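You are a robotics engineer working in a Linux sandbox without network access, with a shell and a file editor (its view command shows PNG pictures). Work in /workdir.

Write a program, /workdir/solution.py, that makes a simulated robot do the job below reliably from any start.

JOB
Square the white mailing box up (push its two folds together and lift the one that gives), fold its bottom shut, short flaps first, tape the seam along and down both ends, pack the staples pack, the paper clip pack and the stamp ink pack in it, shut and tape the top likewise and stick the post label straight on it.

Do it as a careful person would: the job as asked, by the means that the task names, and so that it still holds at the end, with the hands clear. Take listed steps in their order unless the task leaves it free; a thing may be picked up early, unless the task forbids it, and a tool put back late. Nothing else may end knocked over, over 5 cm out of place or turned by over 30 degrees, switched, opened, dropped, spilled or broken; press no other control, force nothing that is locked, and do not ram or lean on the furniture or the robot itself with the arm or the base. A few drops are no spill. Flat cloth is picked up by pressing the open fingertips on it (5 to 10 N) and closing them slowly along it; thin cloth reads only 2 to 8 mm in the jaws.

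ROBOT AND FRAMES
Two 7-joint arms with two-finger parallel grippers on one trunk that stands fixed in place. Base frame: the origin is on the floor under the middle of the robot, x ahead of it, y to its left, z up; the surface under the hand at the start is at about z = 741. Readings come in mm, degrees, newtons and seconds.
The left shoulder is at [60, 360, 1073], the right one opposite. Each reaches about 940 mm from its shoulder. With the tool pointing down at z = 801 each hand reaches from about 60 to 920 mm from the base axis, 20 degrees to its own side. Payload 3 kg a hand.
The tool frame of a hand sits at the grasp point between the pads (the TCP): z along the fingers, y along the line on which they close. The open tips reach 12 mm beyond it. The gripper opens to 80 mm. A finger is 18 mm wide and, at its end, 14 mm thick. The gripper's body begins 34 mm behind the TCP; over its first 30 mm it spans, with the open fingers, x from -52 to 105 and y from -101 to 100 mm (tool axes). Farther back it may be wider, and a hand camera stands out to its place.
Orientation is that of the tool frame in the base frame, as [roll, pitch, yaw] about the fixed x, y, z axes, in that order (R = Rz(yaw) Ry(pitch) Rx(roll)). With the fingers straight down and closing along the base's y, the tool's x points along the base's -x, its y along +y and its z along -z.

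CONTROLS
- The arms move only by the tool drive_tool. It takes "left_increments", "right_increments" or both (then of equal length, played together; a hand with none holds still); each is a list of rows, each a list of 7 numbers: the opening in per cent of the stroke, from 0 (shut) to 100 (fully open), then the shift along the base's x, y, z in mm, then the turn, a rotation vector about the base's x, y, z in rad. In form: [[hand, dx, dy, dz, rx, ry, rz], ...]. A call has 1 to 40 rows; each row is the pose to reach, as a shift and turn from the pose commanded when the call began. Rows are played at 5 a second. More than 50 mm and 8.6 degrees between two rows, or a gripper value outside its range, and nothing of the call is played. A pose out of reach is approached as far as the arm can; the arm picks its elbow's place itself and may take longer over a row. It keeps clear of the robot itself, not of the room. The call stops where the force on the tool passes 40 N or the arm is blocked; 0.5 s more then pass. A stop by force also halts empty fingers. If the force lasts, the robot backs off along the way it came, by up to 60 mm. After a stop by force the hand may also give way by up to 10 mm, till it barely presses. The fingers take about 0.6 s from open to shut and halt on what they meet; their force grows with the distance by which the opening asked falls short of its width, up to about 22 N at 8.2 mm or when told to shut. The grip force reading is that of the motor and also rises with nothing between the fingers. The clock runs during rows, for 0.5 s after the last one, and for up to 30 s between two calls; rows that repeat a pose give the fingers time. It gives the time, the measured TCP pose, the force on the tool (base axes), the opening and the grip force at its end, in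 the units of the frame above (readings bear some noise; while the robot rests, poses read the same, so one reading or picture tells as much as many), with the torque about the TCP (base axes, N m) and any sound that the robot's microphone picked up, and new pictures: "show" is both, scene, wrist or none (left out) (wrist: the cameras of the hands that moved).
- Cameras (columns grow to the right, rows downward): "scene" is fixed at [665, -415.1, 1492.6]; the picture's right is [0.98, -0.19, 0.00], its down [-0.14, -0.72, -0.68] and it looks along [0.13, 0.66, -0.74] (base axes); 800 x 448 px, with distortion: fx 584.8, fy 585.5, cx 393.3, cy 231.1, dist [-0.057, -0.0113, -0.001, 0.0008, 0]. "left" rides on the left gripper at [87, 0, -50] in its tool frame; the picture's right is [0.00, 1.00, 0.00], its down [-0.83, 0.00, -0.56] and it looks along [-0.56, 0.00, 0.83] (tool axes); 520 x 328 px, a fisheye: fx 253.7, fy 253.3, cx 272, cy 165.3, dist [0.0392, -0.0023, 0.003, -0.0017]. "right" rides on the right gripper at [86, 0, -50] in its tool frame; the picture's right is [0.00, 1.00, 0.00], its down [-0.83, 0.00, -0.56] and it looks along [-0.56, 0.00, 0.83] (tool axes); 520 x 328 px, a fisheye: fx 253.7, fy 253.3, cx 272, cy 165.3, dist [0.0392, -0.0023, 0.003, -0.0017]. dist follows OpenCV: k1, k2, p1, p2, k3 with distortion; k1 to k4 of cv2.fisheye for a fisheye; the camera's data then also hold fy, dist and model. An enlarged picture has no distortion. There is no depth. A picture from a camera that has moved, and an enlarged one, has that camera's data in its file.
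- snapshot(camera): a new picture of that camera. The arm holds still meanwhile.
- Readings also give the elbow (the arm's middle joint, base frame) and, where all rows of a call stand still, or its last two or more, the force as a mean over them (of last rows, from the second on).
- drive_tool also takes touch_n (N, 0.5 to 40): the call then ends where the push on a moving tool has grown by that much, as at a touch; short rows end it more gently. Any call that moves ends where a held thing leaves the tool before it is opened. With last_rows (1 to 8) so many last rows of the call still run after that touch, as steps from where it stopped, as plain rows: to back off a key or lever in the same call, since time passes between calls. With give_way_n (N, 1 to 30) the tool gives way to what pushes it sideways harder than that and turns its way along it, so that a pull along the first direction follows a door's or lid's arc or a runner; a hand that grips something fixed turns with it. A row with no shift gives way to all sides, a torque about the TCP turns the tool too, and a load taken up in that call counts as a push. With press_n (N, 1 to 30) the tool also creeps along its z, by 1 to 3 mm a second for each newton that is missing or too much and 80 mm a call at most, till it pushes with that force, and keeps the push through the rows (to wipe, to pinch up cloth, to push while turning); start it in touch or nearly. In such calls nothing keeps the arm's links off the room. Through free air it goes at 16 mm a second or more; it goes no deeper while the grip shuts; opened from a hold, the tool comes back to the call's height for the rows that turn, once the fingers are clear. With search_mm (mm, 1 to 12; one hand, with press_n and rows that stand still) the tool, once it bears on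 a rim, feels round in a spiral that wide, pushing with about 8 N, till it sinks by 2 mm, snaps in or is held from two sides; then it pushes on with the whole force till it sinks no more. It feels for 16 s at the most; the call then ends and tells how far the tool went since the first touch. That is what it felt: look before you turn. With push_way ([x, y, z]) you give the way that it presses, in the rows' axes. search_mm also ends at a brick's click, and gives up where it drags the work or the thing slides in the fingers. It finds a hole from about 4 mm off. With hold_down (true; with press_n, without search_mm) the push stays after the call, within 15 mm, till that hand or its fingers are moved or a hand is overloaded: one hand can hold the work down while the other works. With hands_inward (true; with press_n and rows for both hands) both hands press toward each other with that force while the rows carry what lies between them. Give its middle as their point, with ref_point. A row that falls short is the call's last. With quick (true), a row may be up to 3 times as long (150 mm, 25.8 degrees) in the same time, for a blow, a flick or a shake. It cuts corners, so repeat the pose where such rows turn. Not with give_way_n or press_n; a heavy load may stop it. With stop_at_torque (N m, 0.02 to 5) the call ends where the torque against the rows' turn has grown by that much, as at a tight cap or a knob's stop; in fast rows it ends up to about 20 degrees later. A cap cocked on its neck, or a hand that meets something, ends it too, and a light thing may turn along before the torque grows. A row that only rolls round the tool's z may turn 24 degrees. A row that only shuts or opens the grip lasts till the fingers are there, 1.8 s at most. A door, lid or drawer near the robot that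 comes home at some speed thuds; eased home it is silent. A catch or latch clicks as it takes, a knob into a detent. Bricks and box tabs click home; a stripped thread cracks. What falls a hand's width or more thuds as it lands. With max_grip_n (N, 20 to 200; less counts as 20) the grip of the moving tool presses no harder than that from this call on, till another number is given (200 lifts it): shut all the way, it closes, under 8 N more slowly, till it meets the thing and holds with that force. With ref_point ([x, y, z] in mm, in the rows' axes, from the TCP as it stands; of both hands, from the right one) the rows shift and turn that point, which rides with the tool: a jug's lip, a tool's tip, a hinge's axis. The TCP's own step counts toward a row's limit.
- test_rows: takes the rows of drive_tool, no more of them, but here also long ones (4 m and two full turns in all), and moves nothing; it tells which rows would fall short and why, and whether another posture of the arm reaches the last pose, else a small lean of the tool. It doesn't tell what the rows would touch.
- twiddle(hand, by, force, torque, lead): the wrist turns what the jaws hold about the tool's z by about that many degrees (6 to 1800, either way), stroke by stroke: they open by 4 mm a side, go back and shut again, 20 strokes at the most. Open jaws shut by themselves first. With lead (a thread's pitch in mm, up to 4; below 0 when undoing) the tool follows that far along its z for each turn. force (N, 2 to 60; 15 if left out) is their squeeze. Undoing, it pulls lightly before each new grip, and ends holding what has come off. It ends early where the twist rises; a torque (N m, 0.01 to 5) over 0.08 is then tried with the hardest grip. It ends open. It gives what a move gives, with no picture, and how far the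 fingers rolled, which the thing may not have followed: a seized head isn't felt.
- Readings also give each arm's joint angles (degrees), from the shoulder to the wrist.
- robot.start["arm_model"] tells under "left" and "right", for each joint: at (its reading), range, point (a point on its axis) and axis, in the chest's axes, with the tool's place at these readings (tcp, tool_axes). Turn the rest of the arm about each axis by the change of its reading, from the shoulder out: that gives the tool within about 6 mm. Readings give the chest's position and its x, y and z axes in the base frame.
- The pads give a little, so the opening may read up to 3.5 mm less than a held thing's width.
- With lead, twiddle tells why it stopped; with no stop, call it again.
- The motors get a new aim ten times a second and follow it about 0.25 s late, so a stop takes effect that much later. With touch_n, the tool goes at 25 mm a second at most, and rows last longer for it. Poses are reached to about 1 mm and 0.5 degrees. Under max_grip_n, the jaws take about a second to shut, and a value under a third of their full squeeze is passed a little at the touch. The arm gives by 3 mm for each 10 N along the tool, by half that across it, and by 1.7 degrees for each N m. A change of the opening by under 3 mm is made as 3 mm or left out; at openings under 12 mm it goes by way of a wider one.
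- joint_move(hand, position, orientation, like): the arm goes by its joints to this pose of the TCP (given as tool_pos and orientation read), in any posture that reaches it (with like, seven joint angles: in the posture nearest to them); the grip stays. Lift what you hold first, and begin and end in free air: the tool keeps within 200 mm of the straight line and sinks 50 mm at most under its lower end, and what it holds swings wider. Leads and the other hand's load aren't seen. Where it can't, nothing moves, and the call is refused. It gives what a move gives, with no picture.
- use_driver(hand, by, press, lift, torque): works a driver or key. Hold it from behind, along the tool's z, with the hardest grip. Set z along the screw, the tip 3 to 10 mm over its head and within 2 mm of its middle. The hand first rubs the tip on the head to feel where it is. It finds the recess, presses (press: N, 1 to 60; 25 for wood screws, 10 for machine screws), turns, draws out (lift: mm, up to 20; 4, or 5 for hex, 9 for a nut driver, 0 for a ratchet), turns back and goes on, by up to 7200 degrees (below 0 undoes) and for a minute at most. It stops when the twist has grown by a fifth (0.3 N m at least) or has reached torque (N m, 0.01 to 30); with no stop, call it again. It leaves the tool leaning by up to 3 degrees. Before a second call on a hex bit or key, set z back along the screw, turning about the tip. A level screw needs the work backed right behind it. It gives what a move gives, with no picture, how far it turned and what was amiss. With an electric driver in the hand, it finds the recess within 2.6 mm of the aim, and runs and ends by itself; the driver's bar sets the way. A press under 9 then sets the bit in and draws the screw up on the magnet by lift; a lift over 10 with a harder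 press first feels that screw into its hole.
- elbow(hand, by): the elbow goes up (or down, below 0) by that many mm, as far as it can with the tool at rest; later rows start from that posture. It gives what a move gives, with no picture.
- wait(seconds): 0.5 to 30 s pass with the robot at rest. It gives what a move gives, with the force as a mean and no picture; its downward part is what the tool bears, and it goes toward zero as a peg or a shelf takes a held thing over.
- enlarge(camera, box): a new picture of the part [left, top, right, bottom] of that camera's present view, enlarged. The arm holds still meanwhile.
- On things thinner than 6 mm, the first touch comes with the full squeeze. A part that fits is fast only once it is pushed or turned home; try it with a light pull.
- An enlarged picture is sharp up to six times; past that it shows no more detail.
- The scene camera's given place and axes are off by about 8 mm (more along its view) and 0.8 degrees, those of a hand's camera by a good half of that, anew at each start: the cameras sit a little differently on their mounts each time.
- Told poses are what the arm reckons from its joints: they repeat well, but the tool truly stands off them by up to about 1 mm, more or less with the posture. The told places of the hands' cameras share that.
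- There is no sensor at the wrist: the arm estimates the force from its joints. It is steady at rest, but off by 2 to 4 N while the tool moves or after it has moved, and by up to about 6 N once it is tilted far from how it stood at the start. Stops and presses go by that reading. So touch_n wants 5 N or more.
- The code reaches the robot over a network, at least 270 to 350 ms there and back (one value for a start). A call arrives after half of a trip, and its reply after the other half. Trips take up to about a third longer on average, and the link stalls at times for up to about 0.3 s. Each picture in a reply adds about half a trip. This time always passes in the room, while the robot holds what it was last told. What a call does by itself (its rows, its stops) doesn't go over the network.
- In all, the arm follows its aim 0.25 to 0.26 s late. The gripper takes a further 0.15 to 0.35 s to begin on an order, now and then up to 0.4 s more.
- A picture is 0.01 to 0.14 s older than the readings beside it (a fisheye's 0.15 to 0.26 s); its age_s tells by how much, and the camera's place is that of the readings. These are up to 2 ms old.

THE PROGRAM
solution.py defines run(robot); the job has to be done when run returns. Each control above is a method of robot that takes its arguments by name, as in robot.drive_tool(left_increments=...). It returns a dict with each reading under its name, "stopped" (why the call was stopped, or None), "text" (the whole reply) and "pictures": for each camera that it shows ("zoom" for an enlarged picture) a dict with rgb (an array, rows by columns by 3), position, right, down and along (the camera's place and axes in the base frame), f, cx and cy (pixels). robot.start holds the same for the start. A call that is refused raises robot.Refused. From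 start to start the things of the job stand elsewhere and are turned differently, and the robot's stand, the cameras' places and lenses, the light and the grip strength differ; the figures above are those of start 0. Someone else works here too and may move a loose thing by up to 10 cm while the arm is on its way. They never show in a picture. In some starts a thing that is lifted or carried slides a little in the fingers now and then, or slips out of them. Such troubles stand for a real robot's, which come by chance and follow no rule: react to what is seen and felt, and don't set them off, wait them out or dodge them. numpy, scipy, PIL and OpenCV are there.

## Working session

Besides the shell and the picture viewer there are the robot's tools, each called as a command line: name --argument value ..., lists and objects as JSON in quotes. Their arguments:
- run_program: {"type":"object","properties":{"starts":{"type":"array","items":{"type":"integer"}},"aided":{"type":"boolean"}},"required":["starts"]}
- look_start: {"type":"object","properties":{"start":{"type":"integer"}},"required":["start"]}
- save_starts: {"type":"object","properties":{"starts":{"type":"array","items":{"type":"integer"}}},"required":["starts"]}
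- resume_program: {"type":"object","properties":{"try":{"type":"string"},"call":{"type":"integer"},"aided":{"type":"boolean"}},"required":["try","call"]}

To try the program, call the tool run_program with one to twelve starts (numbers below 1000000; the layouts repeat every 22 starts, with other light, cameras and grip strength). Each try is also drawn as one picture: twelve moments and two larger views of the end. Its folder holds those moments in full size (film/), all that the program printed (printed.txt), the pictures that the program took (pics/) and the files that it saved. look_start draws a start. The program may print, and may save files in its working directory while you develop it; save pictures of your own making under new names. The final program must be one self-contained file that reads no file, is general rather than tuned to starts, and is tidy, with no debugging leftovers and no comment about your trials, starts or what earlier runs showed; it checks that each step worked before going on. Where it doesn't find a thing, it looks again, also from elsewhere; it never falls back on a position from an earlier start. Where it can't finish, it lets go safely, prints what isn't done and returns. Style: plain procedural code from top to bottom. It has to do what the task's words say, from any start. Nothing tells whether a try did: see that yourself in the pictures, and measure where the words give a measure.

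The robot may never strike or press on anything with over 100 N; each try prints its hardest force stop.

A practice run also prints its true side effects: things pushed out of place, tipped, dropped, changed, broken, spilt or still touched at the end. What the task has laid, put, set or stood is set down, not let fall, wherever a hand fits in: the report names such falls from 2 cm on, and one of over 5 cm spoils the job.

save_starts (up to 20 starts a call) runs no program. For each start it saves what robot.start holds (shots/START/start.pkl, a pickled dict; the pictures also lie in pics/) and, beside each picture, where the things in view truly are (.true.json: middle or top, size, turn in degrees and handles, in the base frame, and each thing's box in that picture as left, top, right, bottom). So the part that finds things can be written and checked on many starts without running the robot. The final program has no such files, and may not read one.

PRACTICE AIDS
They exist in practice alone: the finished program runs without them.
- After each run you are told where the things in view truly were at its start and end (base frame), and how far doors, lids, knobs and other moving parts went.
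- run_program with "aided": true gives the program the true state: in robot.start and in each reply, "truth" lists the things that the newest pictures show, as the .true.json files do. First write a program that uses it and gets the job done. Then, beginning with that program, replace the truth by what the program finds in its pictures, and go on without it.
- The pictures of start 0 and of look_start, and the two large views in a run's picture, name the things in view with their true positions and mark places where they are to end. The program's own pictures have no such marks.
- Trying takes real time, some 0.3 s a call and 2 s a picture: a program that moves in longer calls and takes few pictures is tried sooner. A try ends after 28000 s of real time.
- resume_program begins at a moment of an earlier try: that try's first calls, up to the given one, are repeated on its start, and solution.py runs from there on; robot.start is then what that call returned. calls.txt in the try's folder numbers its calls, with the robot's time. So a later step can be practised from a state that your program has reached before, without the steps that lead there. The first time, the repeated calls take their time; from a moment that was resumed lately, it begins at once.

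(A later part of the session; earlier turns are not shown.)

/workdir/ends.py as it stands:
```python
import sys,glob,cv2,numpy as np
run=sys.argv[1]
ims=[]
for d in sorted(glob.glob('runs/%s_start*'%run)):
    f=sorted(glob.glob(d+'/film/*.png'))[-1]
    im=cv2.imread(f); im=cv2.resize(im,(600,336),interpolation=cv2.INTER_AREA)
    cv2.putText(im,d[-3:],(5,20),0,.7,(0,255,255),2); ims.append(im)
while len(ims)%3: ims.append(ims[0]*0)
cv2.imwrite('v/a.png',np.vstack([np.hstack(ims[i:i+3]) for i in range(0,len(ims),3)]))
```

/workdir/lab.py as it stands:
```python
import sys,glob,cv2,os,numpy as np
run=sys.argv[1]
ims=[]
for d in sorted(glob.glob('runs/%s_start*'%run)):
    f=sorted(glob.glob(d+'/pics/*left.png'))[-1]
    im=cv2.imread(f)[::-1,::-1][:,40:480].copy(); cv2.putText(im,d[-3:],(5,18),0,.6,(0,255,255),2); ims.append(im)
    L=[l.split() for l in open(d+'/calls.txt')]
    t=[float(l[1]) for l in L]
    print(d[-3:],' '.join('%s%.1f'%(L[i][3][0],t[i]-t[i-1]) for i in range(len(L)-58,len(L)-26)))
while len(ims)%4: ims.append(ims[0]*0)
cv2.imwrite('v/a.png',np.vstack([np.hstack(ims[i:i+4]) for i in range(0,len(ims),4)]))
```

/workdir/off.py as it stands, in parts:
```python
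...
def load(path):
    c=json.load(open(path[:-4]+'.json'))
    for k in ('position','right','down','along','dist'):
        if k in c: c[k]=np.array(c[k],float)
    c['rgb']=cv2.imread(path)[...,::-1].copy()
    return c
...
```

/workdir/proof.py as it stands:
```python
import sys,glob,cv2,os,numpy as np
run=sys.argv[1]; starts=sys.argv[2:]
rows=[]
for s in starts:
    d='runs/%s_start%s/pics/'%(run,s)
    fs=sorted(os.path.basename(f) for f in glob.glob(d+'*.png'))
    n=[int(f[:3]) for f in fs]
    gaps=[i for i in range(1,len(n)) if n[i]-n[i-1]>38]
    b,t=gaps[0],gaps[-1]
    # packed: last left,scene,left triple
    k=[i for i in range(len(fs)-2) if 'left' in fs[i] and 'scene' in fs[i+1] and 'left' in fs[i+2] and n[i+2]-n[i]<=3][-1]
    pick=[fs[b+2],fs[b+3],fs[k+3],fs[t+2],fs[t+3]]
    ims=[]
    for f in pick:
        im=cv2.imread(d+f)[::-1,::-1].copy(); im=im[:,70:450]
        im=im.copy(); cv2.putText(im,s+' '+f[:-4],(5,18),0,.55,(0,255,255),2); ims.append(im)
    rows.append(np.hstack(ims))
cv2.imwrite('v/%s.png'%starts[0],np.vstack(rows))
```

run_program --starts '[148,149,150,151,152,153,154,155,156,157]'

```text
start 148: the program ran to its end; ended at 1471 s after 687 calls; force stops 0; side effects: none; picture: runs/085_start148/film.png
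truly, at the start (base frame, mm): staples pack middle [685.0, 530.0, 773.0], turned -70.0 degrees; white mailing box inside top [646.0, 195.0, 826.0], turned -92.0 degrees; paper clip pack middle [772.0, 555.0, 770.0], turned -80.0 degrees; stamp ink pack middle [755.0, 451.0, 773.0], turned 14.0 degrees; post label middle [904.0, -104.0, 822.0], turned -93.0 degrees; white mailing box back bottom flap middle [596.0, 47.0, 758.0], turned to 0.0 degrees (shut 90.0, open 0.0); white mailing box right bottom flap middle [598.0, 12.0, 752.0], turned to -0.0 degrees (shut 90.0, open 0.0); white mailing box back wall middle [685.0, 44.0, 758.0], turned to 178.0 degrees (shut 90.0, open 0.0); white mailing box right wall middle [683.0, 8.0, 752.0], turned to 2.0 degrees (shut 90.0, open 0.0); white mailing box back top flap middle [773.0, 40.0, 758.0], turned to 0.0 degrees (shut 90.0, open 0.0); white mailing box right top flap middle [768.0, 5.0, 752.0], turned to -0.0 degrees (shut 90.0, open 0.0); white mailing box front bottom flap middle [601.0, 197.0, 749.0], turned to 0.0 degrees (shut 90.0, open 0.0); white mailing box left bottom flap middle [607.0, 232.0, 755.0], turned to 0.0 degrees (shut 90.0, open 0.0); white mailing box left wall middle [692.0, 229.0, 755.0], turned to 2.0 degrees (shut 90.0, open 0.0); white mailing box front top flap middle [779.0, 190.0, 749.0], turned to 0.0 degrees (shut 90.0, open 0.0); white mailing box left top flap middle [776.0, 225.0, 755.0], turned to 0.0 degrees (shut 90.0, open 0.0)
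truly, at the end (base frame, mm): white mailing box middle [671.0, 170.0, 800.0], turned -13.0 degrees; post label middle [663.0, 135.0, 852.0], turned -103.0 degrees; red tape gun middle [719.0, -213.0, 776.0], turned -75.0 degrees; white mailing box left top flap middle [586.0, 112.0, 844.0], turned to 93.5 degrees (shut 90.0, open 0.0); white mailing box left wall middle [548.0, 119.0, 800.0], turned to 87.5 degrees (shut 90.0, open 0.0); white mailing box back wall middle [643.0, 18.0, 800.0], turned to 92.5 degrees (shut 90.0, open 0.0); white mailing box back top flap middle [652.0, 56.0, 850.0], turned to 90.3 degrees (shut 90.0, open 0.0); white mailing box front top flap middle [663.0, 132.0, 850.0], turned to 90.4 degrees (shut 90.0, open 0.0)
truly, parts that move: white mailing box back bottom flap turns from 90 (shut) to 0 (open) degrees: 0 at the start, 0 to 90.4 on the way, 90 at the end; white mailing box right bottom flap turns from 90 (shut) to 0 (open) degrees: -0 at the start, -0.2 to 153 on the way, 89.9 at the end; white mailing box back wall turns from 90 (shut) to 0 (open) degrees: 178 at the start, 45 to 178 on the way, 92.5 at the end; white mailing box right wall turns from 90 (shut) to 0 (open) degrees: 2 at the start, 2 to 135 on the way, 87.5 at the end; white mailing box back top flap turns from 90 (shut) to 0 (open) degrees: 0 at the start, -106.9 to 90.4 on the way, 90.3 at the end; white mailing box right top flap turns from 90 (shut) to 0 (open) degrees: -0 at the start, -0 to 153.9 on the way, 93.3 at the end; white mailing box front bottom flap turns from 90 (shut) to 0 (open) degrees: 0 at the start, 0 to 90.4 on the way, 90 at the end; white mailing box left bottom flap turns from 90 (shut) to 0 (open) degrees: 0 at the start, 0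 to 154.3 on the way, 90.5 at the end

start 149: the program ran to its end; ended at 1473 s after 680 calls; force stops 0; side effects: none; picture: runs/085_start149/film.png
truly, at the start (base frame, mm): white mailing box middle [729.0, -132.0, 733.0], turned -100.0 degrees; staples pack middle [804.0, 197.0, 756.0], turned -87.0 degrees; white mailing box inside top [685.0, -125.0, 810.0], turned -100.0 degrees; paper clip pack middle [894.0, 196.0, 754.0], turned -97.0 degrees; stamp ink pack middle [848.0, 102.0, 757.0], turned -3.0 degrees; post label middle [760.0, -489.0, 806.0], turned -105.0 degrees; white mailing box back bottom flap middle [615.0, -264.0, 742.0], turned to 0.1 degrees (shut 90.0, open 0.0); white mailing box right bottom flap middle [612.0, -299.0, 735.0], turned to -0.0 degrees (shut 90.0, open 0.0); white mailing box back wall middle [702.0, -280.0, 742.0], turned to 178.0 degrees (shut 90.0, open 0.0); white mailing box right wall middle [696.0, -315.0, 735.0], turned to 2.0 degrees (shut 90.0, open 0.0); white mailing box front bottom flap middle [642.0, -117.0, 733.0], turned to 0.0 degrees (shut 90.0, open 0.0); white mailing box left bottom flap middle [652.0, -83.0, 740.0], turned to 0.0 degrees (shut 90.0, open 0.0); red tape gun middle [607.0, -505.0, 760.0], turned -89.0 degrees; white mailing box left wall middle [735.0, -98.0, 740.0], turned to 2.0 degrees (shut 90.0, open 0.0); white mailing box right top flap middle [780.0, -330.0, 735.0], turned to -0.0 degrees (shut 90.0, open 0.0); white mailing box back top flap middle [790.0, -296.0, 742.0], turned to 0.0 degrees (shut 90.0, open 0.0)
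truly, at the end (base frame, mm): white mailing box middle [638.0, -17.0, 783.0], turned 3.0 degrees; post label middle [638.0, -50.0, 836.0], turned -87.0 degrees; red tape gun middle [607.0, -498.0, 760.0], turned -85.0 degrees; white mailing box front top flap middle [640.0, -55.0, 834.0], turned to 90.4 degrees (shut 90.0, open 0.0); white mailing box left top flap middle [570.0, -96.0, 827.0], turned to 94.4 degrees (shut 90.0, open 0.0); white mailing box back top flap middle [648.0, -132.0, 834.0], turned to 90.3 degrees (shut 90.0, open 0.0); white mailing box left wall middle [532.0, -99.0, 783.0], turned to 88.2 degrees (shut 90.0, open 0.0); white mailing box back wall middle [650.0, -170.0, 783.0], turned to 91.8 degrees (shut 90.0, open 0.0)
truly, parts that move: white mailing box back bottom flap turns from 90 (shut) to 0 (open) degrees: 0.1 at the start, 0.1 to 90.5 on the way, 90 at the end; white mailing box right bottom flap turns from 90 (shut) to 0 (open) degrees: -0 at the start, -0.1 to 153.7 on the way, 90.2 at the end; white mailing box back wall turns from 90 (shut) to 0 (open) degrees: 178 at the start, 45 to 178 on the way, 91.8 at the end; white mailing box right wall turns from 90 (shut) to 0 (open) degrees: 2 at the start, 2 to 135 on the way, 88.2 at the end; white mailing box front bottom flap turns from 90 (shut) to 0 (open) degrees: 0 at the start, 0 to 90.4 on the way, 90 at the end; white mailing box left bottom flap turns from 90 (shut) to 0 (open) degrees: 0 at the start, 0 to 152.1 on the way, 89.7 at the end; white mailing box left wall turns from 90 (shut) to 0 (open) degrees: 2 at the start, 2 to 135 on the way, 88.2 at the end; white mailing box right top flap turns from 90 (shut) to 0 (open) degrees: -0 at the start, -0.1 to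 151.4 on the way, 91.8 at the end

start 150: the program ran to its end; ended at 86 s after 66 calls; force stops 10, the hardest at 70 N; side effects: none; picture: runs/085_start150/film.png
truly, at the start (base frame, mm): white mailing box middle [423.0, -593.0, 736.0], turned -163.0 degrees; staples pack middle [714.0, -456.0, 760.0], turned -142.0 degrees; white mailing box inside top [410.0, -551.0, 813.0], turned -163.0 degrees; paper clip pack middle [764.0, -531.0, 757.0], turned -152.0 degrees; stamp ink pack middle [660.0, -546.0, 760.0], turned -58.0 degrees; post label middle [185.0, -893.0, 810.0], turned -166.0 degrees; white mailing box left bottom flap middle [431.0, -502.0, 743.0], turned to 0.0 degrees (shut 90.0, open 0.0); white mailing box left wall middle [456.0, -583.0, 743.0], turned to 2.0 degrees (shut 90.0, open 0.0); white mailing box front bottom flap middle [397.0, -508.0, 736.0], turned to 0.0 degrees (shut 90.0, open 0.0); white mailing box back bottom flap middle [253.0, -553.0, 745.0], turned to 0.0 degrees (shut 90.0, open 0.0); white mailing box back wall middle [280.0, -638.0, 745.0], turned to 178.0 degrees (shut 90.0, open 0.0); white mailing box left top flap middle [481.0, -664.0, 743.0], turned to 0.0 degrees (shut 90.0, open 0.0); white mailing box front top flap middle [449.0, -678.0, 736.0], turned to 0.0 degrees (shut 90.0, open 0.0); white mailing box right bottom flap middle [221.0, -567.0, 739.0], turned to -0.0 degrees (shut 90.0, open 0.0); white mailing box right wall middle [246.0, -648.0, 739.0], turned to 2.0 degrees (shut 90.0, open 0.0); white mailing box back top flap middle [306.0, -722.0, 745.0], turned to 0.0 degrees (shut 90.0, open 0.0)
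truly, at the end (base frame, mm): white mailing box middle [423.0, -593.0, 736.0], turned -163.0 degrees; staples pack middle [714.0, -456.0, 760.0], turned -142.0 degrees; white mailing box inside top [410.0, -551.0, 813.0], turned -163.0 degrees; paper clip pack middle [764.0, -531.0, 757.0], turned -152.0 degrees; stamp ink pack middle [660.0, -546.0, 760.0], turned -58.0 degrees; post label middle [185.0, -893.0, 810.0], turned -166.0 degrees; white mailing box back bottom flap middle [253.0, -553.0, 745.0], turned to 0.0 degrees (shut 90.0, open 0.0); white mailing box right bottom flap middle [221.0, -567.0, 739.0], turned to -0.0 degrees (shut 90.0, open 0.0); white mailing box back wall middle [280.0, -638.0, 745.0], turned to 178.0 degrees (shut 90.0, open 0.0); white mailing box right wall middle [246.0, -648.0, 739.0], turned to 2.0 degrees (shut 90.0, open 0.0); white mailing box back top flap middle [306.0, -722.0, 745.0], turned to 0.0 degrees (shut 90.0, open 0.0); white mailing box right top flap middle [271.0, -729.0, 739.0], turned to -0.0 degrees (shut 90.0, open 0.0); white mailing box front bottom flap middle [397.0, -508.0, 736.0], turned to 0.0 degrees (shut 90.0, open 0.0); white mailing box left bottom flap middle [431.0, -502.0, 743.0], turned to 0.0 degrees (shut 90.0, open 0.0); red tape gun middle [51.0, -754.0, 763.0], turned -137.0 degrees; white mailing box left wall middle [456.0, -583.0, 743.0], turned to 2.0 degrees (shut 90.0, open 0.0)
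truly, parts that move: white mailing box left bottom flap turns from 90 (shut) to 0 (open) degrees: 0 at the start, 0 to 0 on the way, 0 at the end; white mailing box left wall turns from 90 (shut) to 0 (open) degrees: 2 at the start, 2 to 2 on the way, 2 at the end; white mailing box front bottom flap turns from 90 (shut) to 0 (open) degrees: 0 at the start, 0 to 0 on the way, 0 at the end; white mailing box back bottom flap turns from 90 (shut) to 0 (open) degrees: 0 at the start, 0 to 0 on the way, 0 at the end; white mailing box back wall turns from 90 (shut) to 0 (open) degrees: 178 at the start, 178 to 178 on the way, 178 at the end; white mailing box left top flap turns from 90 (shut) to 0 (open) degrees: 0 at the start, 0 to 0 on the way, 0 at the end; white mailing box front top flap turns from 90 (shut) to 0 (open) degrees: 0 at the start, 0 to 0 on the way, 0 at the end; white mailing box right bottom flap turns from 90 (shut) to 0 (open) degrees: -0 at the start, -0 to -0 on the way, -0 at the end
Could not find the things: stopped (left hand): the force on the tool passed its limit at 40 N (the readings are from after the stop); the commanded pose is now the measured one.
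Could not find the things: stopped (left hand): the force on the tool passed its limit at 40 N (the readings are from after the stop); the commanded pose is now the measured one.
Could not find the things: stopped (left hand): the force on the tool passed its limit at 53 N (the readings are from after the stop); the commanded pose is now the measured one.
Could not find the things: stopped (left hand): the force on the tool passed its limit at 70 N (the readings are from after the stop); the commanded pose is now the measured one.
Could not find the things: stopped (left hand): the force on the tool passed its limit at 47 N (the readings are from after the stop); the commanded pose is now the measured one.
Not done: find the things; slide the flat box clear; lift its fold; square it up; stand it bottom up; fold the bottom's short flaps; turn it for taping; fold the bottom's long flaps; tape the bottom; turn it over; spread the top's long flaps; turn it for packing; pack the staples pack; pack the paper clip pack; pack the stamp ink pack; fold the top's short flaps; turn it back for taping; fold the top's long flaps; tape the top; stick the label on; press the label down

start 151: the program ran to its end; ended at 1495 s after 713 calls; force stops 0; side effects: none; picture: runs/085_start151/film.png
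truly, at the start (base frame, mm): white mailing box middle [717.0, -62.0, 750.0], turned -83.0 degrees; staples pack middle [779.0, 219.0, 774.0], turned -90.0 degrees; white mailing box inside top [672.0, -67.0, 827.0], turned -83.0 degrees; paper clip pack middle [869.0, 212.0, 772.0], turned -100.0 degrees; stamp ink pack middle [817.0, 121.0, 775.0], turned -6.0 degrees; post label middle [795.0, -413.0, 824.0], turned -121.0 degrees; white mailing box back bottom flap middle [647.0, -222.0, 760.0], turned to 0.0 degrees (shut 90.0, open 0.0); white mailing box right bottom flap middle [656.0, -256.0, 753.0], turned to -0.0 degrees (shut 90.0, open 0.0); white mailing box back wall middle [736.0, -211.0, 760.0], turned to 178.0 degrees (shut 90.0, open 0.0); white mailing box right wall middle [740.0, -246.0, 753.0], turned to 2.0 degrees (shut 90.0, open 0.0); white mailing box front bottom flap middle [629.0, -73.0, 750.0], turned to 0.0 degrees (shut 90.0, open 0.0); red tape gun middle [602.0, -484.0, 778.0], turned -97.0 degrees; white mailing box back top flap middle [824.0, -199.0, 760.0], turned to 0.0 degrees (shut 90.0, open 0.0); white mailing box left bottom flap middle [628.0, -38.0, 757.0], turned to 0.0 degrees (shut 90.0, open 0.0); white mailing box right top flap middle [824.0, -235.0, 753.0], turned to -0.0 degrees (shut 90.0, open 0.0); label feeder middle [823.0, -430.0, 786.0], turned -121.0 degrees
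truly, at the end (base frame, mm): white mailing box middle [661.0, 13.0, 801.0], turned -14.0 degrees; post label middle [653.0, -20.0, 854.0], turned -104.0 degrees; red tape gun middle [603.0, -482.0, 778.0], turned -97.0 degrees; white mailing box back top flap middle [636.0, -100.0, 851.0], turned to 90.4 degrees (shut 90.0, open 0.0); white mailing box back wall middle [626.0, -137.0, 801.0], turned to 91.3 degrees (shut 90.0, open 0.0); white mailing box left top flap middle [572.0, -43.0, 846.0], turned to 93.1 degrees (shut 90.0, open 0.0); white mailing box front top flap middle [652.0, -24.0, 851.0], turned to 90.4 degrees (shut 90.0, open 0.0); white mailing box left wall middle [535.0, -35.0, 801.0], turned to 88.7 degrees (shut 90.0, open 0.0)
truly, parts that move: white mailing box back bottom flap turns from 90 (shut) to 0 (open) degrees: 0 at the start, 0 to 90.5 on the way, 90 at the end; white mailing box right bottom flap turns from 90 (shut) to 0 (open) degrees: -0 at the start, -0.2 to 154.1 on the way, 90.6 at the end; white mailing box back wall turns from 90 (shut) to 0 (open) degrees: 178 at the start, 45 to 178 on the way, 91.3 at the end; white mailing box right wall turns from 90 (shut) to 0 (open) degrees: 2 at the start, 2 to 135 on the way, 88.7 at the end; white mailing box front bottom flap turns from 90 (shut) to 0 (open) degrees: 0 at the start, 0 to 90.5 on the way, 90.2 at the end; white mailing box back top flap turns from 90 (shut) to 0 (open) degrees: 0 at the start, -108 to 90.6 on the way, 90.4 at the end; white mailing box left bottom flap turns from 90 (shut) to 0 (open) degrees: 0 at the start, 0 to 153.2 on the way, 90.1 at the end; white mailing box right top flap turns from 90 (shut) to 0 (open) degrees: -0 at the start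, -0.1 to 151.6 on the way, 92.3 at the end

start 152: the program ran to its end; ended at 1472 s after 689 calls; force stops 0; side effects: none; picture: runs/085_start152/film.png
truly, at the start (base frame, mm): white mailing box middle [715.0, -51.0, 743.0], turned -95.0 degrees; staples pack middle [799.0, 211.0, 767.0], turned -95.0 degrees; white mailing box inside top [671.0, -47.0, 820.0], turned -95.0 degrees; paper clip pack middle [887.0, 197.0, 765.0], turned -105.0 degrees; stamp ink pack middle [828.0, 110.0, 768.0], turned -11.0 degrees; post label middle [767.0, -404.0, 817.0], turned -71.0 degrees; white mailing box back bottom flap middle [613.0, -192.0, 753.0], turned to 0.0 degrees (shut 90.0, open 0.0); white mailing box right bottom flap middle [613.0, -227.0, 746.0], turned to -0.0 degrees (shut 90.0, open 0.0); white mailing box left bottom flap middle [634.0, -8.0, 750.0], turned to 0.0 degrees (shut 90.0, open 0.0); white mailing box back wall middle [701.0, -200.0, 753.0], turned to 178.0 degrees (shut 90.0, open 0.0); white mailing box right wall middle [698.0, -235.0, 746.0], turned to 2.0 degrees (shut 90.0, open 0.0); white mailing box front bottom flap middle [627.0, -43.0, 743.0], turned to 0.0 degrees (shut 90.0, open 0.0); red tape gun middle [620.0, -454.0, 771.0], turned -95.0 degrees; white mailing box left wall middle [718.0, -16.0, 750.0], turned to 2.0 degrees (shut 90.0, open 0.0); white mailing box back top flap middle [790.0, -208.0, 753.0], turned to 0.0 degrees (shut 90.0, open 0.0); white mailing box right top flap middle [782.0, -243.0, 746.0], turned to -0.0 degrees (shut 90.0, open 0.0)
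truly, at the end (base frame, mm): white mailing box middle [641.0, -136.0, 794.0], turned 165.0 degrees; post label middle [667.0, -18.0, 847.0], turned -105.0 degrees; red tape gun middle [620.0, -449.0, 771.0], turned -95.0 degrees; white mailing box right top flap middle [586.0, -41.0, 839.0], turned to 93.4 degrees (shut 90.0, open 0.0); white mailing box front top flap middle [651.0, -99.0, 845.0], turned to 90.3 degrees (shut 90.0, open 0.0); white mailing box back top flap middle [664.0, -23.0, 845.0], turned to 90.4 degrees (shut 90.0, open 0.0); white mailing box back wall middle [674.0, 14.0, 794.0], turned to 92.5 degrees (shut 90.0, open 0.0); white mailing box right wall middle [549.0, -32.0, 794.0], turned to 87.5 degrees (shut 90.0, open 0.0)
truly, parts that move: white mailing box back bottom flap turns from 90 (shut) to 0 (open) degrees: 0 at the start, 0 to 90.4 on the way, 90 at the end; white mailing box right bottom flap turns from 90 (shut) to 0 (open) degrees: -0 at the start, -0.1 to 153.5 on the way, 89.9 at the end; white mailing box left bottom flap turns from 90 (shut) to 0 (open) degrees: 0 at the start, 0 to 152.2 on the way, 89.7 at the end; white mailing box back wall turns from 90 (shut) to 0 (open) degrees: 178 at the start, 45 to 178 on the way, 92.5 at the end; white mailing box right wall turns from 90 (shut) to 0 (open) degrees: 2 at the start, 2 to 135 on the way, 87.5 at the end; white mailing box front bottom flap turns from 90 (shut) to 0 (open) degrees: 0 at the start, 0 to 90.4 on the way, 90 at the end; white mailing box left wall turns from 90 (shut) to 0 (open) degrees: 2 at the start, 2 to 135 on the way, 87.5 at the end; white mailing box back top flap turns from 90 (shut) to 0 (open) degrees: 0 at the start, -106.7 to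 90.4 on the way, 90.4 at the end

start 153: the program ran to its end; ended at 1507 s after 699 calls; force stops 0; side effects: none; picture: runs/085_start153/film.png
truly, at the start (base frame, mm): white mailing box middle [702.0, -38.0, 735.0], turned -76.0 degrees; staples pack middle [785.0, 278.0, 758.0], turned -81.0 degrees; white mailing box inside top [659.0, -49.0, 811.0], turned -76.0 degrees; paper clip pack middle [875.0, 287.0, 755.0], turned -91.0 degrees; stamp ink pack middle [839.0, 188.0, 758.0], turned 3.0 degrees; post label middle [832.0, -365.0, 808.0], turned -70.0 degrees; white mailing box back bottom flap middle [651.0, -204.0, 743.0], turned to 0.2 degrees (shut 90.0, open 0.0); white mailing box right bottom flap middle [664.0, -238.0, 737.0], turned to -0.0 degrees (shut 90.0, open 0.0); white mailing box front bottom flap middle [616.0, -59.0, 735.0], turned to 0.0 degrees (shut 90.0, open 0.0); order board middle [834.0, 243.0, 736.0], turned -85.0 degrees; white mailing box left bottom flap middle [612.0, -24.0, 741.0], turned to 0.0 degrees (shut 90.0, open 0.0); white mailing box back wall middle [738.0, -183.0, 743.0], turned to 178.0 degrees (shut 90.0, open 0.0); white mailing box left wall middle [694.0, -4.0, 741.0], turned to 2.0 degrees (shut 90.0, open 0.0); white mailing box right wall middle [746.0, -218.0, 737.0], turned to 2.0 degrees (shut 90.0, open 0.0); white mailing box left top flap middle [777.0, 16.0, 741.0], turned to 0.0 degrees (shut 90.0, open 0.0); red tape gun middle [681.0, -433.0, 761.0], turned -87.0 degrees
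truly, at the end (base frame, mm): white mailing box middle [681.0, 45.0, 785.0], turned -11.0 degrees; post label middle [676.0, 11.0, 838.0], turned -101.0 degrees; red tape gun middle [679.0, -430.0, 761.0], turned -87.0 degrees; white mailing box left top flap middle [596.0, -16.0, 830.0], turned to 93.1 degrees (shut 90.0, open 0.0); white mailing box back top flap middle [663.0, -69.0, 835.0], turned to 90.3 degrees (shut 90.0, open 0.0); white mailing box back wall middle [656.0, -107.0, 785.0], turned to 91.9 degrees (shut 90.0, open 0.0); white mailing box front top flap middle [674.0, 7.0, 835.0], turned to 90.4 degrees (shut 90.0, open 0.0); white mailing box left wall middle [559.0, -10.0, 785.0], turned to 88.1 degrees (shut 90.0, open 0.0)
truly, parts that move: white mailing box back bottom flap turns from 90 (shut) to 0 (open) degrees: 0.2 at the start, 0.2 to 90.5 on the way, 90 at the end; white mailing box right bottom flap turns from 90 (shut) to 0 (open) degrees: -0 at the start, -0.1 to 153.6 on the way, 90.2 at the end; white mailing box front bottom flap turns from 90 (shut) to 0 (open) degrees: 0 at the start, 0 to 90.4 on the way, 90 at the end; white mailing box left bottom flap turns from 90 (shut) to 0 (open) degrees: 0 at the start, 0 to 153.5 on the way, 90.2 at the end; white mailing box back wall turns from 90 (shut) to 0 (open) degrees: 178 at the start, 45 to 178 on the way, 91.9 at the end; white mailing box left wall turns from 90 (shut) to 0 (open) degrees: 2 at the start, 2 to 135 on the way, 88.1 at the end; white mailing box right wall turns from 90 (shut) to 0 (open) degrees: 2 at the start, 2 to 135 on the way, 88.1 at the end; white mailing box left top flap turns from 90 (shut) to 0 (open) degrees: 0 at the start, 0 to 153.8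 on the way, 93.1 at the end

start 154: the program ran to its end; ended at 1434 s after 677 calls; force stops 0; side effects: none; picture: runs/085_start154/film.png
truly, at the start (base frame, mm): white mailing box middle [712.0, 249.0, 744.0], turned -83.0 degrees; staples pack middle [644.0, 546.0, 767.0], turned -72.0 degrees; white mailing box inside top [668.0, 244.0, 820.0], turned -83.0 degrees; paper clip pack middle [731.0, 568.0, 765.0], turned -82.0 degrees; stamp ink pack middle [711.0, 465.0, 768.0], turned 12.0 degrees; post label middle [859.0, -61.0, 817.0], turned -76.0 degrees; white mailing box back bottom flap middle [642.0, 90.0, 753.0], turned to 0.0 degrees (shut 90.0, open 0.0); white mailing box right bottom flap middle [650.0, 55.0, 746.0], turned to -0.0 degrees (shut 90.0, open 0.0); white mailing box front bottom flap middle [624.0, 238.0, 744.0], turned to 0.0 degrees (shut 90.0, open 0.0); white mailing box back wall middle [730.0, 100.0, 753.0], turned to 178.0 degrees (shut 90.0, open 0.0); white mailing box right wall middle [734.0, 65.0, 746.0], turned to 2.0 degrees (shut 90.0, open 0.0); white mailing box left bottom flap middle [624.0, 274.0, 750.0], turned to 0.0 degrees (shut 90.0, open 0.0); order board middle [698.0, 518.0, 746.0], turned -76.0 degrees; white mailing box left wall middle [708.0, 284.0, 750.0], turned to 2.0 degrees (shut 90.0, open 0.0); white mailing box back top flap middle [818.0, 111.0, 753.0], turned to 0.0 degrees (shut 90.0, open 0.0); white mailing box right top flap middle [819.0, 76.0, 746.0], turned to -0.0 degrees (shut 90.0, open 0.0)
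truly, at the end (base frame, mm): white mailing box middle [613.0, 196.0, 794.0], turned 0.0 degrees; post label middle [622.0, 159.0, 847.0], turned -90.0 degrees; red tape gun middle [755.0, -190.0, 771.0], turned -78.0 degrees; white mailing box back top flap middle [620.0, 80.0, 845.0], turned to 90.3 degrees (shut 90.0, open 0.0); white mailing box back wall middle [621.0, 42.0, 794.0], turned to 92.5 degrees (shut 90.0, open 0.0); white mailing box left top flap middle [543.0, 120.0, 840.0], turned to 92.3 degrees (shut 90.0, open 0.0); white mailing box front top flap middle [614.0, 157.0, 845.0], turned to 90.4 degrees (shut 90.0, open 0.0); white mailing box left wall middle [505.0, 118.0, 794.0], turned to 87.5 degrees (shut 90.0, open 0.0); order board middle [698.0, 518.0, 746.0], turned -76.0 degrees
truly, parts that move: white mailing box back bottom flap turns from 90 (shut) to 0 (open) degrees: 0 at the start, 0 to 90.4 on the way, 90 at the end; white mailing box right bottom flap turns from 90 (shut) to 0 (open) degrees: -0 at the start, -0.3 to 153.8 on the way, 89.9 at the end; white mailing box front bottom flap turns from 90 (shut) to 0 (open) degrees: 0 at the start, 0 to 90.4 on the way, 90 at the end; white mailing box back wall turns from 90 (shut) to 0 (open) degrees: 178 at the start, 45 to 178 on the way, 92.5 at the end; white mailing box right wall turns from 90 (shut) to 0 (open) degrees: 2 at the start, 2 to 135 on the way, 87.5 at the end; white mailing box left bottom flap turns from 90 (shut) to 0 (open) degrees: 0 at the start, 0 to 153.7 on the way, 90.3 at the end; white mailing box left wall turns from 90 (shut) to 0 (open) degrees: 2 at the start, 2 to 135 on the way, 87.5 at the end; white mailing box back top flap turns from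 90 (shut) to 0 (open) degrees: 0 at the start, -107.8 to 90.4 on the way, 90.3 at the end

start 155: the program ran to its end; ended at 1578 s after 772 calls; force stops 1, the hardest at 40 N; side effects: none; picture: runs/085_start155/film.png
truly, at the start (base frame, mm): white mailing box middle [711.0, -156.0, 734.0], turned -77.0 degrees; staples pack middle [808.0, 140.0, 757.0], turned -96.0 degrees; white mailing box inside top [667.0, -166.0, 810.0], turned -77.0 degrees; paper clip pack middle [896.0, 124.0, 755.0], turned -106.0 degrees; stamp ink pack middle [835.0, 38.0, 758.0], turned -12.0 degrees; post label middle [700.0, -484.0, 807.0], turned -121.0 degrees; white mailing box front bottom flap middle [624.0, -176.0, 734.0], turned to 0.0 degrees (shut 90.0, open 0.0); white mailing box back bottom flap middle [659.0, -322.0, 743.0], turned to 0.0 degrees (shut 90.0, open 0.0); white mailing box left bottom flap middle [620.0, -141.0, 740.0], turned to 0.0 degrees (shut 90.0, open 0.0); order board middle [845.0, 93.0, 736.0], turned -100.0 degrees; red tape gun middle [507.0, -531.0, 761.0], turned -101.0 degrees; white mailing box left wall middle [703.0, -122.0, 740.0], turned to 2.0 degrees (shut 90.0, open 0.0); white mailing box back wall middle [745.0, -302.0, 743.0], turned to 178.0 degrees (shut 90.0, open 0.0); label feeder middle [728.0, -500.0, 769.0], turned -121.0 degrees; white mailing box left top flap middle [785.0, -102.0, 740.0], turned to 0.0 degrees (shut 90.0, open 0.0)
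truly, at the end (base frame, mm): white mailing box middle [643.0, -45.0, 784.0], turned -20.0 degrees; post label middle [633.0, -78.0, 837.0], turned -110.0 degrees; red tape gun middle [508.0, -530.0, 761.0], turned -102.0 degrees; white mailing box front top flap middle [630.0, -81.0, 835.0], turned to 90.4 degrees (shut 90.0, open 0.0); white mailing box back top flap middle [609.0, -155.0, 835.0], turned to 90.3 degrees (shut 90.0, open 0.0); white mailing box left top flap middle [550.0, -92.0, 828.0], turned to 94.0 degrees (shut 90.0, open 0.0); white mailing box back wall middle [596.0, -191.0, 784.0], turned to 92.2 degrees (shut 90.0, open 0.0); white mailing box left wall middle [514.0, -80.0, 784.0], turned to 87.8 degrees (shut 90.0, open 0.0); label feeder middle [728.0, -500.0, 769.0], turned -121.0 degrees
truly, parts that move: white mailing box front bottom flap turns from 90 (shut) to 0 (open) degrees: 0 at the start, 0 to 90.4 on the way, 90.2 at the end; white mailing box back bottom flap turns from 90 (shut) to 0 (open) degrees: 0 at the start, 0 to 90.5 on the way, 90 at the end; white mailing box left bottom flap turns from 90 (shut) to 0 (open) degrees: 0 at the start, 0 to 152.8 on the way, 89.9 at the end; white mailing box left wall turns from 90 (shut) to 0 (open) degrees: 2 at the start, 2 to 135 on the way, 87.8 at the end; white mailing box back wall turns from 90 (shut) to 0 (open) degrees: 178 at the start, 45 to 178 on the way, 92.2 at the end; white mailing box left top flap turns from 90 (shut) to 0 (open) degrees: 0 at the start, 0 to 155 on the way, 94 at the end; white mailing box back top flap turns from 90 (shut) to 0 (open) degrees: 0 at the start, -112.4 to 90.4 on the way, 90.3 at the end; white mailing box front top flap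 turns from 90 (shut) to 0 (open) degrees: 0 at the start, -105.7 to 90.5 on the way, 90.4 at the end
Could not square it up: stopped in row 34 (right hand): the force on the tool passed its limit at 40 N (the readings are from after the stop); the commanded pose is now the measured one.
Could not stand it bottom up: the box has been moved.
Could not stand it bottom up: the left arm cannot reach its work.

start 156: the program ran to its end; ended at 1414 s after 679 calls; force stops 0; side effects: none; picture: runs/085_start156/film.png
truly, at the start (base frame, mm): white mailing box middle [684.0, 70.0, 733.0], turned -72.0 degrees; staples pack middle [717.0, 377.0, 756.0], turned -78.0 degrees; white mailing box inside top [642.0, 56.0, 809.0], turned -72.0 degrees; paper clip pack middle [806.0, 388.0, 754.0], turned -88.0 degrees; stamp ink pack middle [774.0, 288.0, 757.0], turned 6.0 degrees; post label middle [836.0, -293.0, 806.0], turned -89.0 degrees; white mailing box back bottom flap middle [645.0, -100.0, 742.0], turned to 0.0 degrees (shut 90.0, open 0.0); white mailing box right bottom flap middle [659.0, -132.0, 735.0], turned to -0.0 degrees (shut 90.0, open 0.0); white mailing box front bottom flap middle [600.0, 43.0, 733.0], turned to 0.0 degrees (shut 90.0, open 0.0); white mailing box left bottom flap middle [593.0, 77.0, 739.0], turned to 0.0 degrees (shut 90.0, open 0.0); white mailing box back wall middle [730.0, -73.0, 742.0], turned to 178.0 degrees (shut 90.0, open 0.0); white mailing box right wall middle [740.0, -107.0, 735.0], turned to 2.0 degrees (shut 90.0, open 0.0); white mailing box left wall middle [674.0, 103.0, 739.0], turned to 2.0 degrees (shut 90.0, open 0.0); order board middle [767.0, 343.0, 735.0], turned -82.0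 degrees; white mailing box back top flap middle [814.0, -47.0, 742.0], turned to 0.0 degrees (shut 90.0, open 0.0); white mailing box right top flap middle [821.0, -81.0, 735.0], turned to -0.0 degrees (shut 90.0, open 0.0)
truly, at the end (base frame, mm): white mailing box middle [643.0, -75.0, 783.0], turned 171.0 degrees; post label middle [653.0, 45.0, 836.0], turned -99.0 degrees; red tape gun middle [707.0, -365.0, 760.0], turned -85.0 degrees; white mailing box right top flap middle [579.0, 15.0, 828.0], turned to 92.6 degrees (shut 90.0, open 0.0); white mailing box front top flap middle [649.0, -37.0, 834.0], turned to 90.3 degrees (shut 90.0, open 0.0); white mailing box back top flap middle [655.0, 40.0, 834.0], turned to 90.3 degrees (shut 90.0, open 0.0); white mailing box back wall middle [661.0, 78.0, 783.0], turned to 92.5 degrees (shut 90.0, open 0.0); white mailing box right wall middle [541.0, 19.0, 783.0], turned to 87.5 degrees (shut 90.0, open 0.0); order board middle [767.0, 343.0, 735.0], turned -82.0 degrees
truly, parts that move: white mailing box back bottom flap turns from 90 (shut) to 0 (open) degrees: 0 at the start, -0.1 to 90.4 on the way, 90 at the end; white mailing box right bottom flap turns from 90 (shut) to 0 (open) degrees: -0 at the start, -0.1 to 153.2 on the way, 90 at the end; white mailing box front bottom flap turns from 90 (shut) to 0 (open) degrees: 0 at the start, 0 to 90.4 on the way, 90 at the end; white mailing box left bottom flap turns from 90 (shut) to 0 (open) degrees: 0 at the start, 0 to 152.9 on the way, 89.9 at the end; white mailing box back wall turns from 90 (shut) to 0 (open) degrees: 178 at the start, 45 to 178 on the way, 92.5 at the end; white mailing box right wall turns from 90 (shut) to 0 (open) degrees: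 2 at the start, 2 to 135 on the way, 87.5 at the end; white mailing box left wall turns from 90 (shut) to 0 (open) degrees: 2 at the start, 2 to 135 on the way, 87.5 at the end; white mailing box back top flap turns from 90 (shut) to 0 (open) degrees: 0 at the start, -105.9 to 90.4 on the way, 90.3 at the end

start 157: the program ran to its end; ended at 1465 s after 687 calls; force stops 0; side effects: none; picture: runs/085_start157/film.png
truly, at the start (base frame, mm): white mailing box middle [691.0, -114.0, 751.0], turned -101.0 degrees; staples pack middle [813.0, 150.0, 775.0], turned -97.0 degrees; white mailing box inside top [648.0, -105.0, 828.0], turned -101.0 degrees; paper clip pack middle [902.0, 133.0, 772.0], turned -107.0 degrees; stamp ink pack middle [839.0, 48.0, 775.0], turned -13.0 degrees; post label middle [753.0, -463.0, 824.0], turned -72.0 degrees; white mailing box back bottom flap middle [575.0, -243.0, 760.0], turned to 0.0 degrees (shut 90.0, open 0.0); white mailing box right bottom flap middle [572.0, -278.0, 754.0], turned to -0.0 degrees (shut 90.0, open 0.0); white mailing box back wall middle [662.0, -261.0, 760.0], turned to 178.0 degrees (shut 90.0, open 0.0); white mailing box front bottom flap middle [604.0, -96.0, 751.0], turned to 0.0 degrees (shut 90.0, open 0.0); white mailing box right wall middle [655.0, -295.0, 754.0], turned to 2.0 degrees (shut 90.0, open 0.0); white mailing box left bottom flap middle [615.0, -63.0, 758.0], turned to 0.0 degrees (shut 90.0, open 0.0); white mailing box left wall middle [698.0, -79.0, 758.0], turned to 2.0 degrees (shut 90.0, open 0.0); white mailing box back top flap middle [749.0, -278.0, 760.0], turned to 0.0 degrees (shut 90.0, open 0.0); white mailing box right top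 flap middle [738.0, -312.0, 754.0], turned to -0.0 degrees (shut 90.0, open 0.0); white mailing box front top flap middle [779.0, -131.0, 751.0], turned to 0.0 degrees (shut 90.0, open 0.0)
truly, at the end (base frame, mm): white mailing box middle [638.0, -200.0, 802.0], turned 170.0 degrees; post label middle [651.0, -82.0, 854.0], turned -101.0 degrees; red tape gun middle [561.0, -535.0, 778.0], turned -85.0 degrees; white mailing box back top flap middle [652.0, -85.0, 852.0], turned to 90.3 degrees (shut 90.0, open 0.0); white mailing box back wall middle [659.0, -47.0, 802.0], turned to 92.5 degrees (shut 90.0, open 0.0); white mailing box front top flap middle [645.0, -162.0, 852.0], turned to 90.3 degrees (shut 90.0, open 0.0); white mailing box right top flap middle [576.0, -109.0, 846.0], turned to 93.1 degrees (shut 90.0, open 0.0); white mailing box right wall middle [539.0, -104.0, 802.0], turned to 87.5 degrees (shut 90.0, open 0.0)
truly, parts that move: white mailing box back bottom flap turns from 90 (shut) to 0 (open) degrees: 0 at the start, 0 to 90.4 on the way, 90 at the end; white mailing box right bottom flap turns from 90 (shut) to 0 (open) degrees: -0 at the start, -0.1 to 153.2 on the way, 89.9 at the end; white mailing box back wall turns from 90 (shut) to 0 (open) degrees: 178 at the start, 45 to 178 on the way, 92.5 at the end; white mailing box front bottom flap turns from 90 (shut) to 0 (open) degrees: 0 at the start, -0.1 to 90.4 on the way, 90 at the end; white mailing box right wall turns from 90 (shut) to 0 (open) degrees: 2 at the start, 2 to 135 on the way, 87.5 at the end; white mailing box left bottom flap turns from 90 (shut) to 0 (open) degrees: 0 at the start, 0 to 152.1 on the way, 89.7 at the end; white mailing box left wall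 turns from 90 (shut) to 0 (open) degrees: 2 at the start, 2 to 135 on the way, 87.5 at the end; white mailing box back top flap turns from 90 (shut) to 0 (open) degrees: 0 at the start, -105.7 to 90.4 on the way, 90.3 at the end
```

View /workdir/runs/085_start150/film.png

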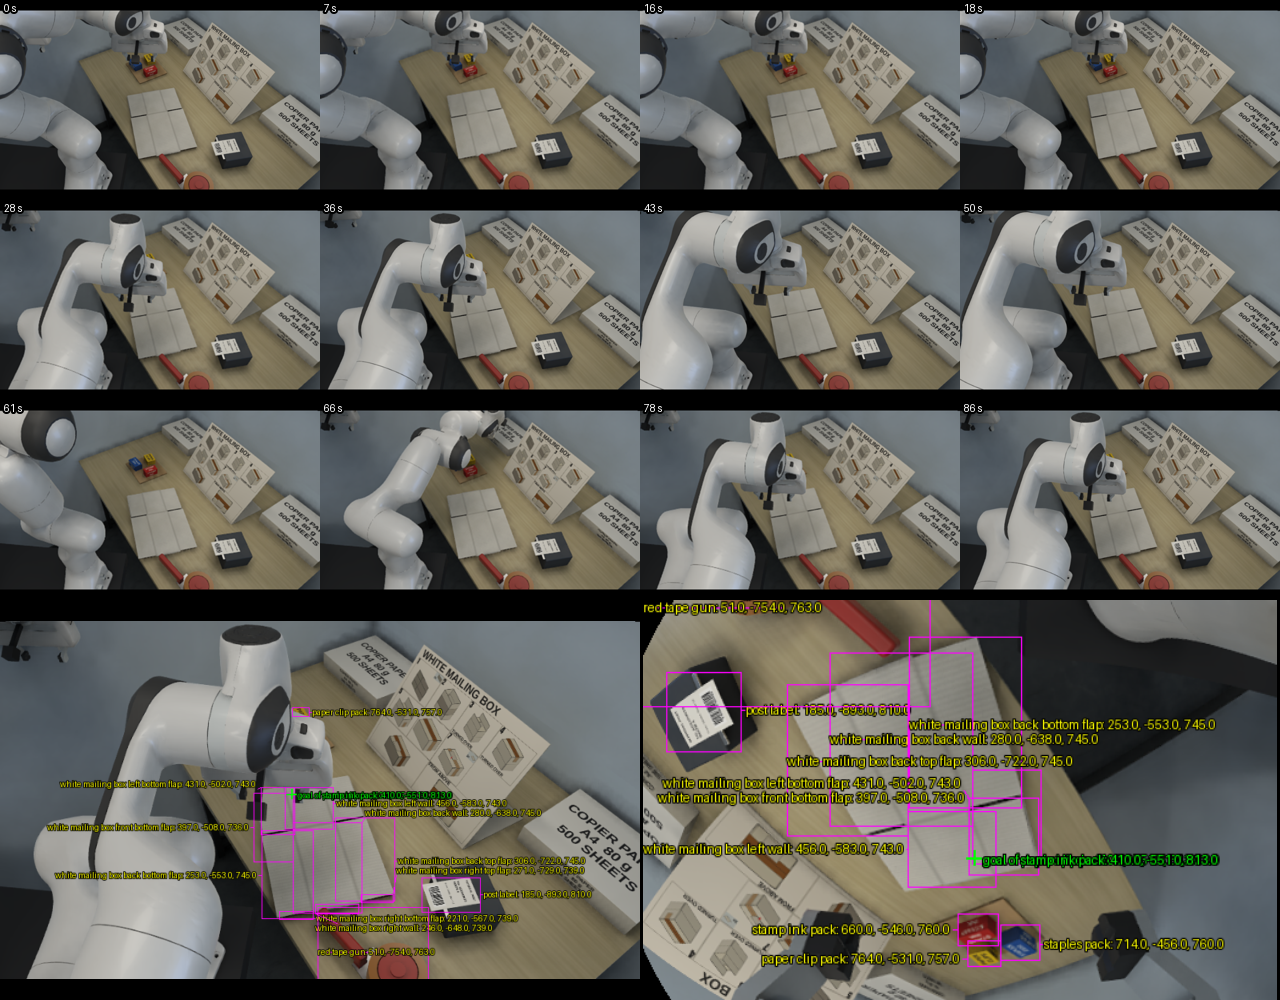

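```bash
cd /workdir; python3 - <<'E'
import cv2,numpy as np,json
d='runs/085_start150/pics/'
a=cv2.imread(d+'000_left.png')[::-1,::-1];b=cv2.imread(d+'000_right.png')[::-1,::-1];c=cv2.imread(d+'000_scene.png')
c=cv2.resize(c,(586,328))
cv2.imwrite('v/a.png',np.hstack([a,b,c]))
print(open(d+'000_left.json').read()[:600]);print(open(d+'000_right.json').read()[:400]);print(open(d+'000_scene.json').read()[:400])
E
cat runs/085_start150/calls.txt | head -20 | tr '\n' ';'; ls runs | grep -E "start(18|40|62|84|106|128)$"; python3 -c "
import json,glob
for f in glob.glob('shots/18/pics/*scene.true.json'):
    j=json.load(open(f)); print(str(j)[:900])"
```

```text
{"position": [394.4, -50.7, 1071.4], "right": [0.0018, 1.0, -0.0007], "down": [0.8271, -0.0011, 0.5619], "along": [0.5619, -0.0016, -0.8271], "f": 253.7, "cx": 272.0, "cy": 165.3, "fy": 253.3, "dist": [0.0392, -0.0023, 0.003, -0.0017], "model": "fisheye", "age_s": 0.188}
{"position": [307.7, -542.9, 1118.1], "right": [0.0005, 1.0, 0.0007], "down": [0.8275, -0.0008, 0.5614], "along": [0.5614, 0.0003, -0.8275], "f": 253.7, "cx": 272.0, "cy": 165.3, "fy": 253.3, "dist": [0.0392, -0.0023, 0.003, -0.0017], "model": "fisheye", "age_s": 0.173}
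{"position": [-292.9, -665.7, 1610.5], "right": [0.0872, -0.9962, 0.0], "down": [-0.7597, -0.0665, -0.6469], "along": [0.6444, 0.0564, -0.7626], "f": 584.8, "cx": 393.3, "cy": 231.1, "fy": 585.5, "dist": [-0.057, -0.0113, -0.001, 0.0008, 0], "model": "radial", "age_s": 0.035}
1 0.2 s snapshot;2 0.7 s snapshot;3 1.1 s snapshot;4 5.7 s joint_move;5 7.3 s joint_move;6 9.5 s drive_tool;7 9.8 s snapshot;8 10.3 s snapshot;9 10.8 s snapshot;10 14.4 s joint_move;11 16.4 s drive_tool;12 16.8 s snapshot;13 17.2 s snapshot;14 17.7 s snapshot;15 21.2 s joint_move;16 22.2 s drive_tool;17 22.6 s snapshot;18 23.2 s snapshot;19 23.8 s snapshot;20 26.6 s joint_move;074_start40
078_start106
080_start106
083_start128
{'time_s': 0.0, 'things': [{'name': 'staples pack', 'centre': [827.0, 184.0, 775.0], 'size': [75.0, 45.0, 35.0], 'yaw': -97.0, 'tilt': 0, 'foot_top_z': [758.0, 793.0], 'box': [181, 199, 229, 229]}, {'name': 'white mailing box inside', 'top': [679.0, -99.0, 828.0], 'size': [208.0, 138.0], 'yaw': -118.0}, {'name': 'paper clip pack', 'centre': [915.0, 166.0, 773.0], 'size': [65.0, 48.0, 30.0], 'yaw': -107.0, 'tilt': 0, 'foot_top_z': [758.0, 788.0], 'box': [192, 154, 235, 188]}, {'name': 'stamp ink pack', 'centre': [852.0, 82.0, 776.0], 'size': [70.0, 36.0, 36.0], 'yaw': -13.0, 'tilt': 0, 'foot_top_z': [758.0, 794.0], 'box': [245, 173, 275, 216]}, {'name': 'post label', 'centre': [763.0, -500.0, 825.0], 'size': [60.0, 100.0, 0.0], 'yaw': -121.0, 'tilt': 0, 'foot_top_z': [824.0, 825.0], 'box': [563, 157, 606, 208]}, {'name': 'red tape gun', 'centre': [570.0, -497.0, 779.0], 'size': [307.0, 12
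```

save_starts --starts '[40,62,84,106,128,150,172,194,216,238,260,282,304,326,348,370,392,414,436,458]'

```text
shots/40: start.pkl, pics/000_scene.true.json, pics/000_right.true.json, pics/000_left.true.json
shots/62: start.pkl, pics/000_scene.true.json, pics/000_right.true.json, pics/000_left.true.json
shots/84: start.pkl, pics/000_scene.true.json, pics/000_right.true.json, pics/000_left.true.json
shots/106: start.pkl, pics/000_scene.true.json, pics/000_right.true.json, pics/000_left.true.json
shots/128: start.pkl, pics/000_scene.true.json, pics/000_right.true.json, pics/000_left.true.json
shots/150: start.pkl, pics/000_scene.true.json, pics/000_right.true.json, pics/000_left.true.json
shots/172: start.pkl, pics/000_scene.true.json, pics/000_right.true.json, pics/000_left.true.json
shots/194: start.pkl, pics/000_scene.true.json, pics/000_right.true.json, pics/000_left.true.json
shots/216: start.pkl, pics/000_scene.true.json, pics/000_right.true.json, pics/000_left.true.json
shots/238: start.pkl, pics/000_scene.true.json, pics/000_right.true.json, pics/000_left.true.json
shots/260: start.pkl, pics/000_scene.true.json, pics/000_right.true.json, pics/000_left.true.json
shots/282: start.pkl, pics/000_scene.true.json, pics/000_right.true.json, pics/000_left.true.json
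shots/304: start.pkl, pics/000_scene.true.json, pics/000_right.true.json, pics/000_left.true.json
shots/326: start.pkl, pics/000_scene.true.json, pics/000_right.true.json, pics/000_left.true.json
shots/348: start.pkl, pics/000_scene.true.json, pics/000_right.true.json, pics/000_left.true.json
shots/370: start.pkl, pics/000_scene.true.json, pics/000_right.true.json, pics/000_left.true.json
shots/392: start.pkl, pics/000_scene.true.json, pics/000_right.true.json, pics/000_left.true.json
shots/414: start.pkl, pics/000_scene.true.json, pics/000_right.true.json, pics/000_left.true.json
shots/436: start.pkl, pics/000_scene.true.json, pics/000_right.true.json, pics/000_left.true.json
shots/458: start.pkl, pics/000_scene.true.json, pics/000_right.true.json, pics/000_left.true.json
```

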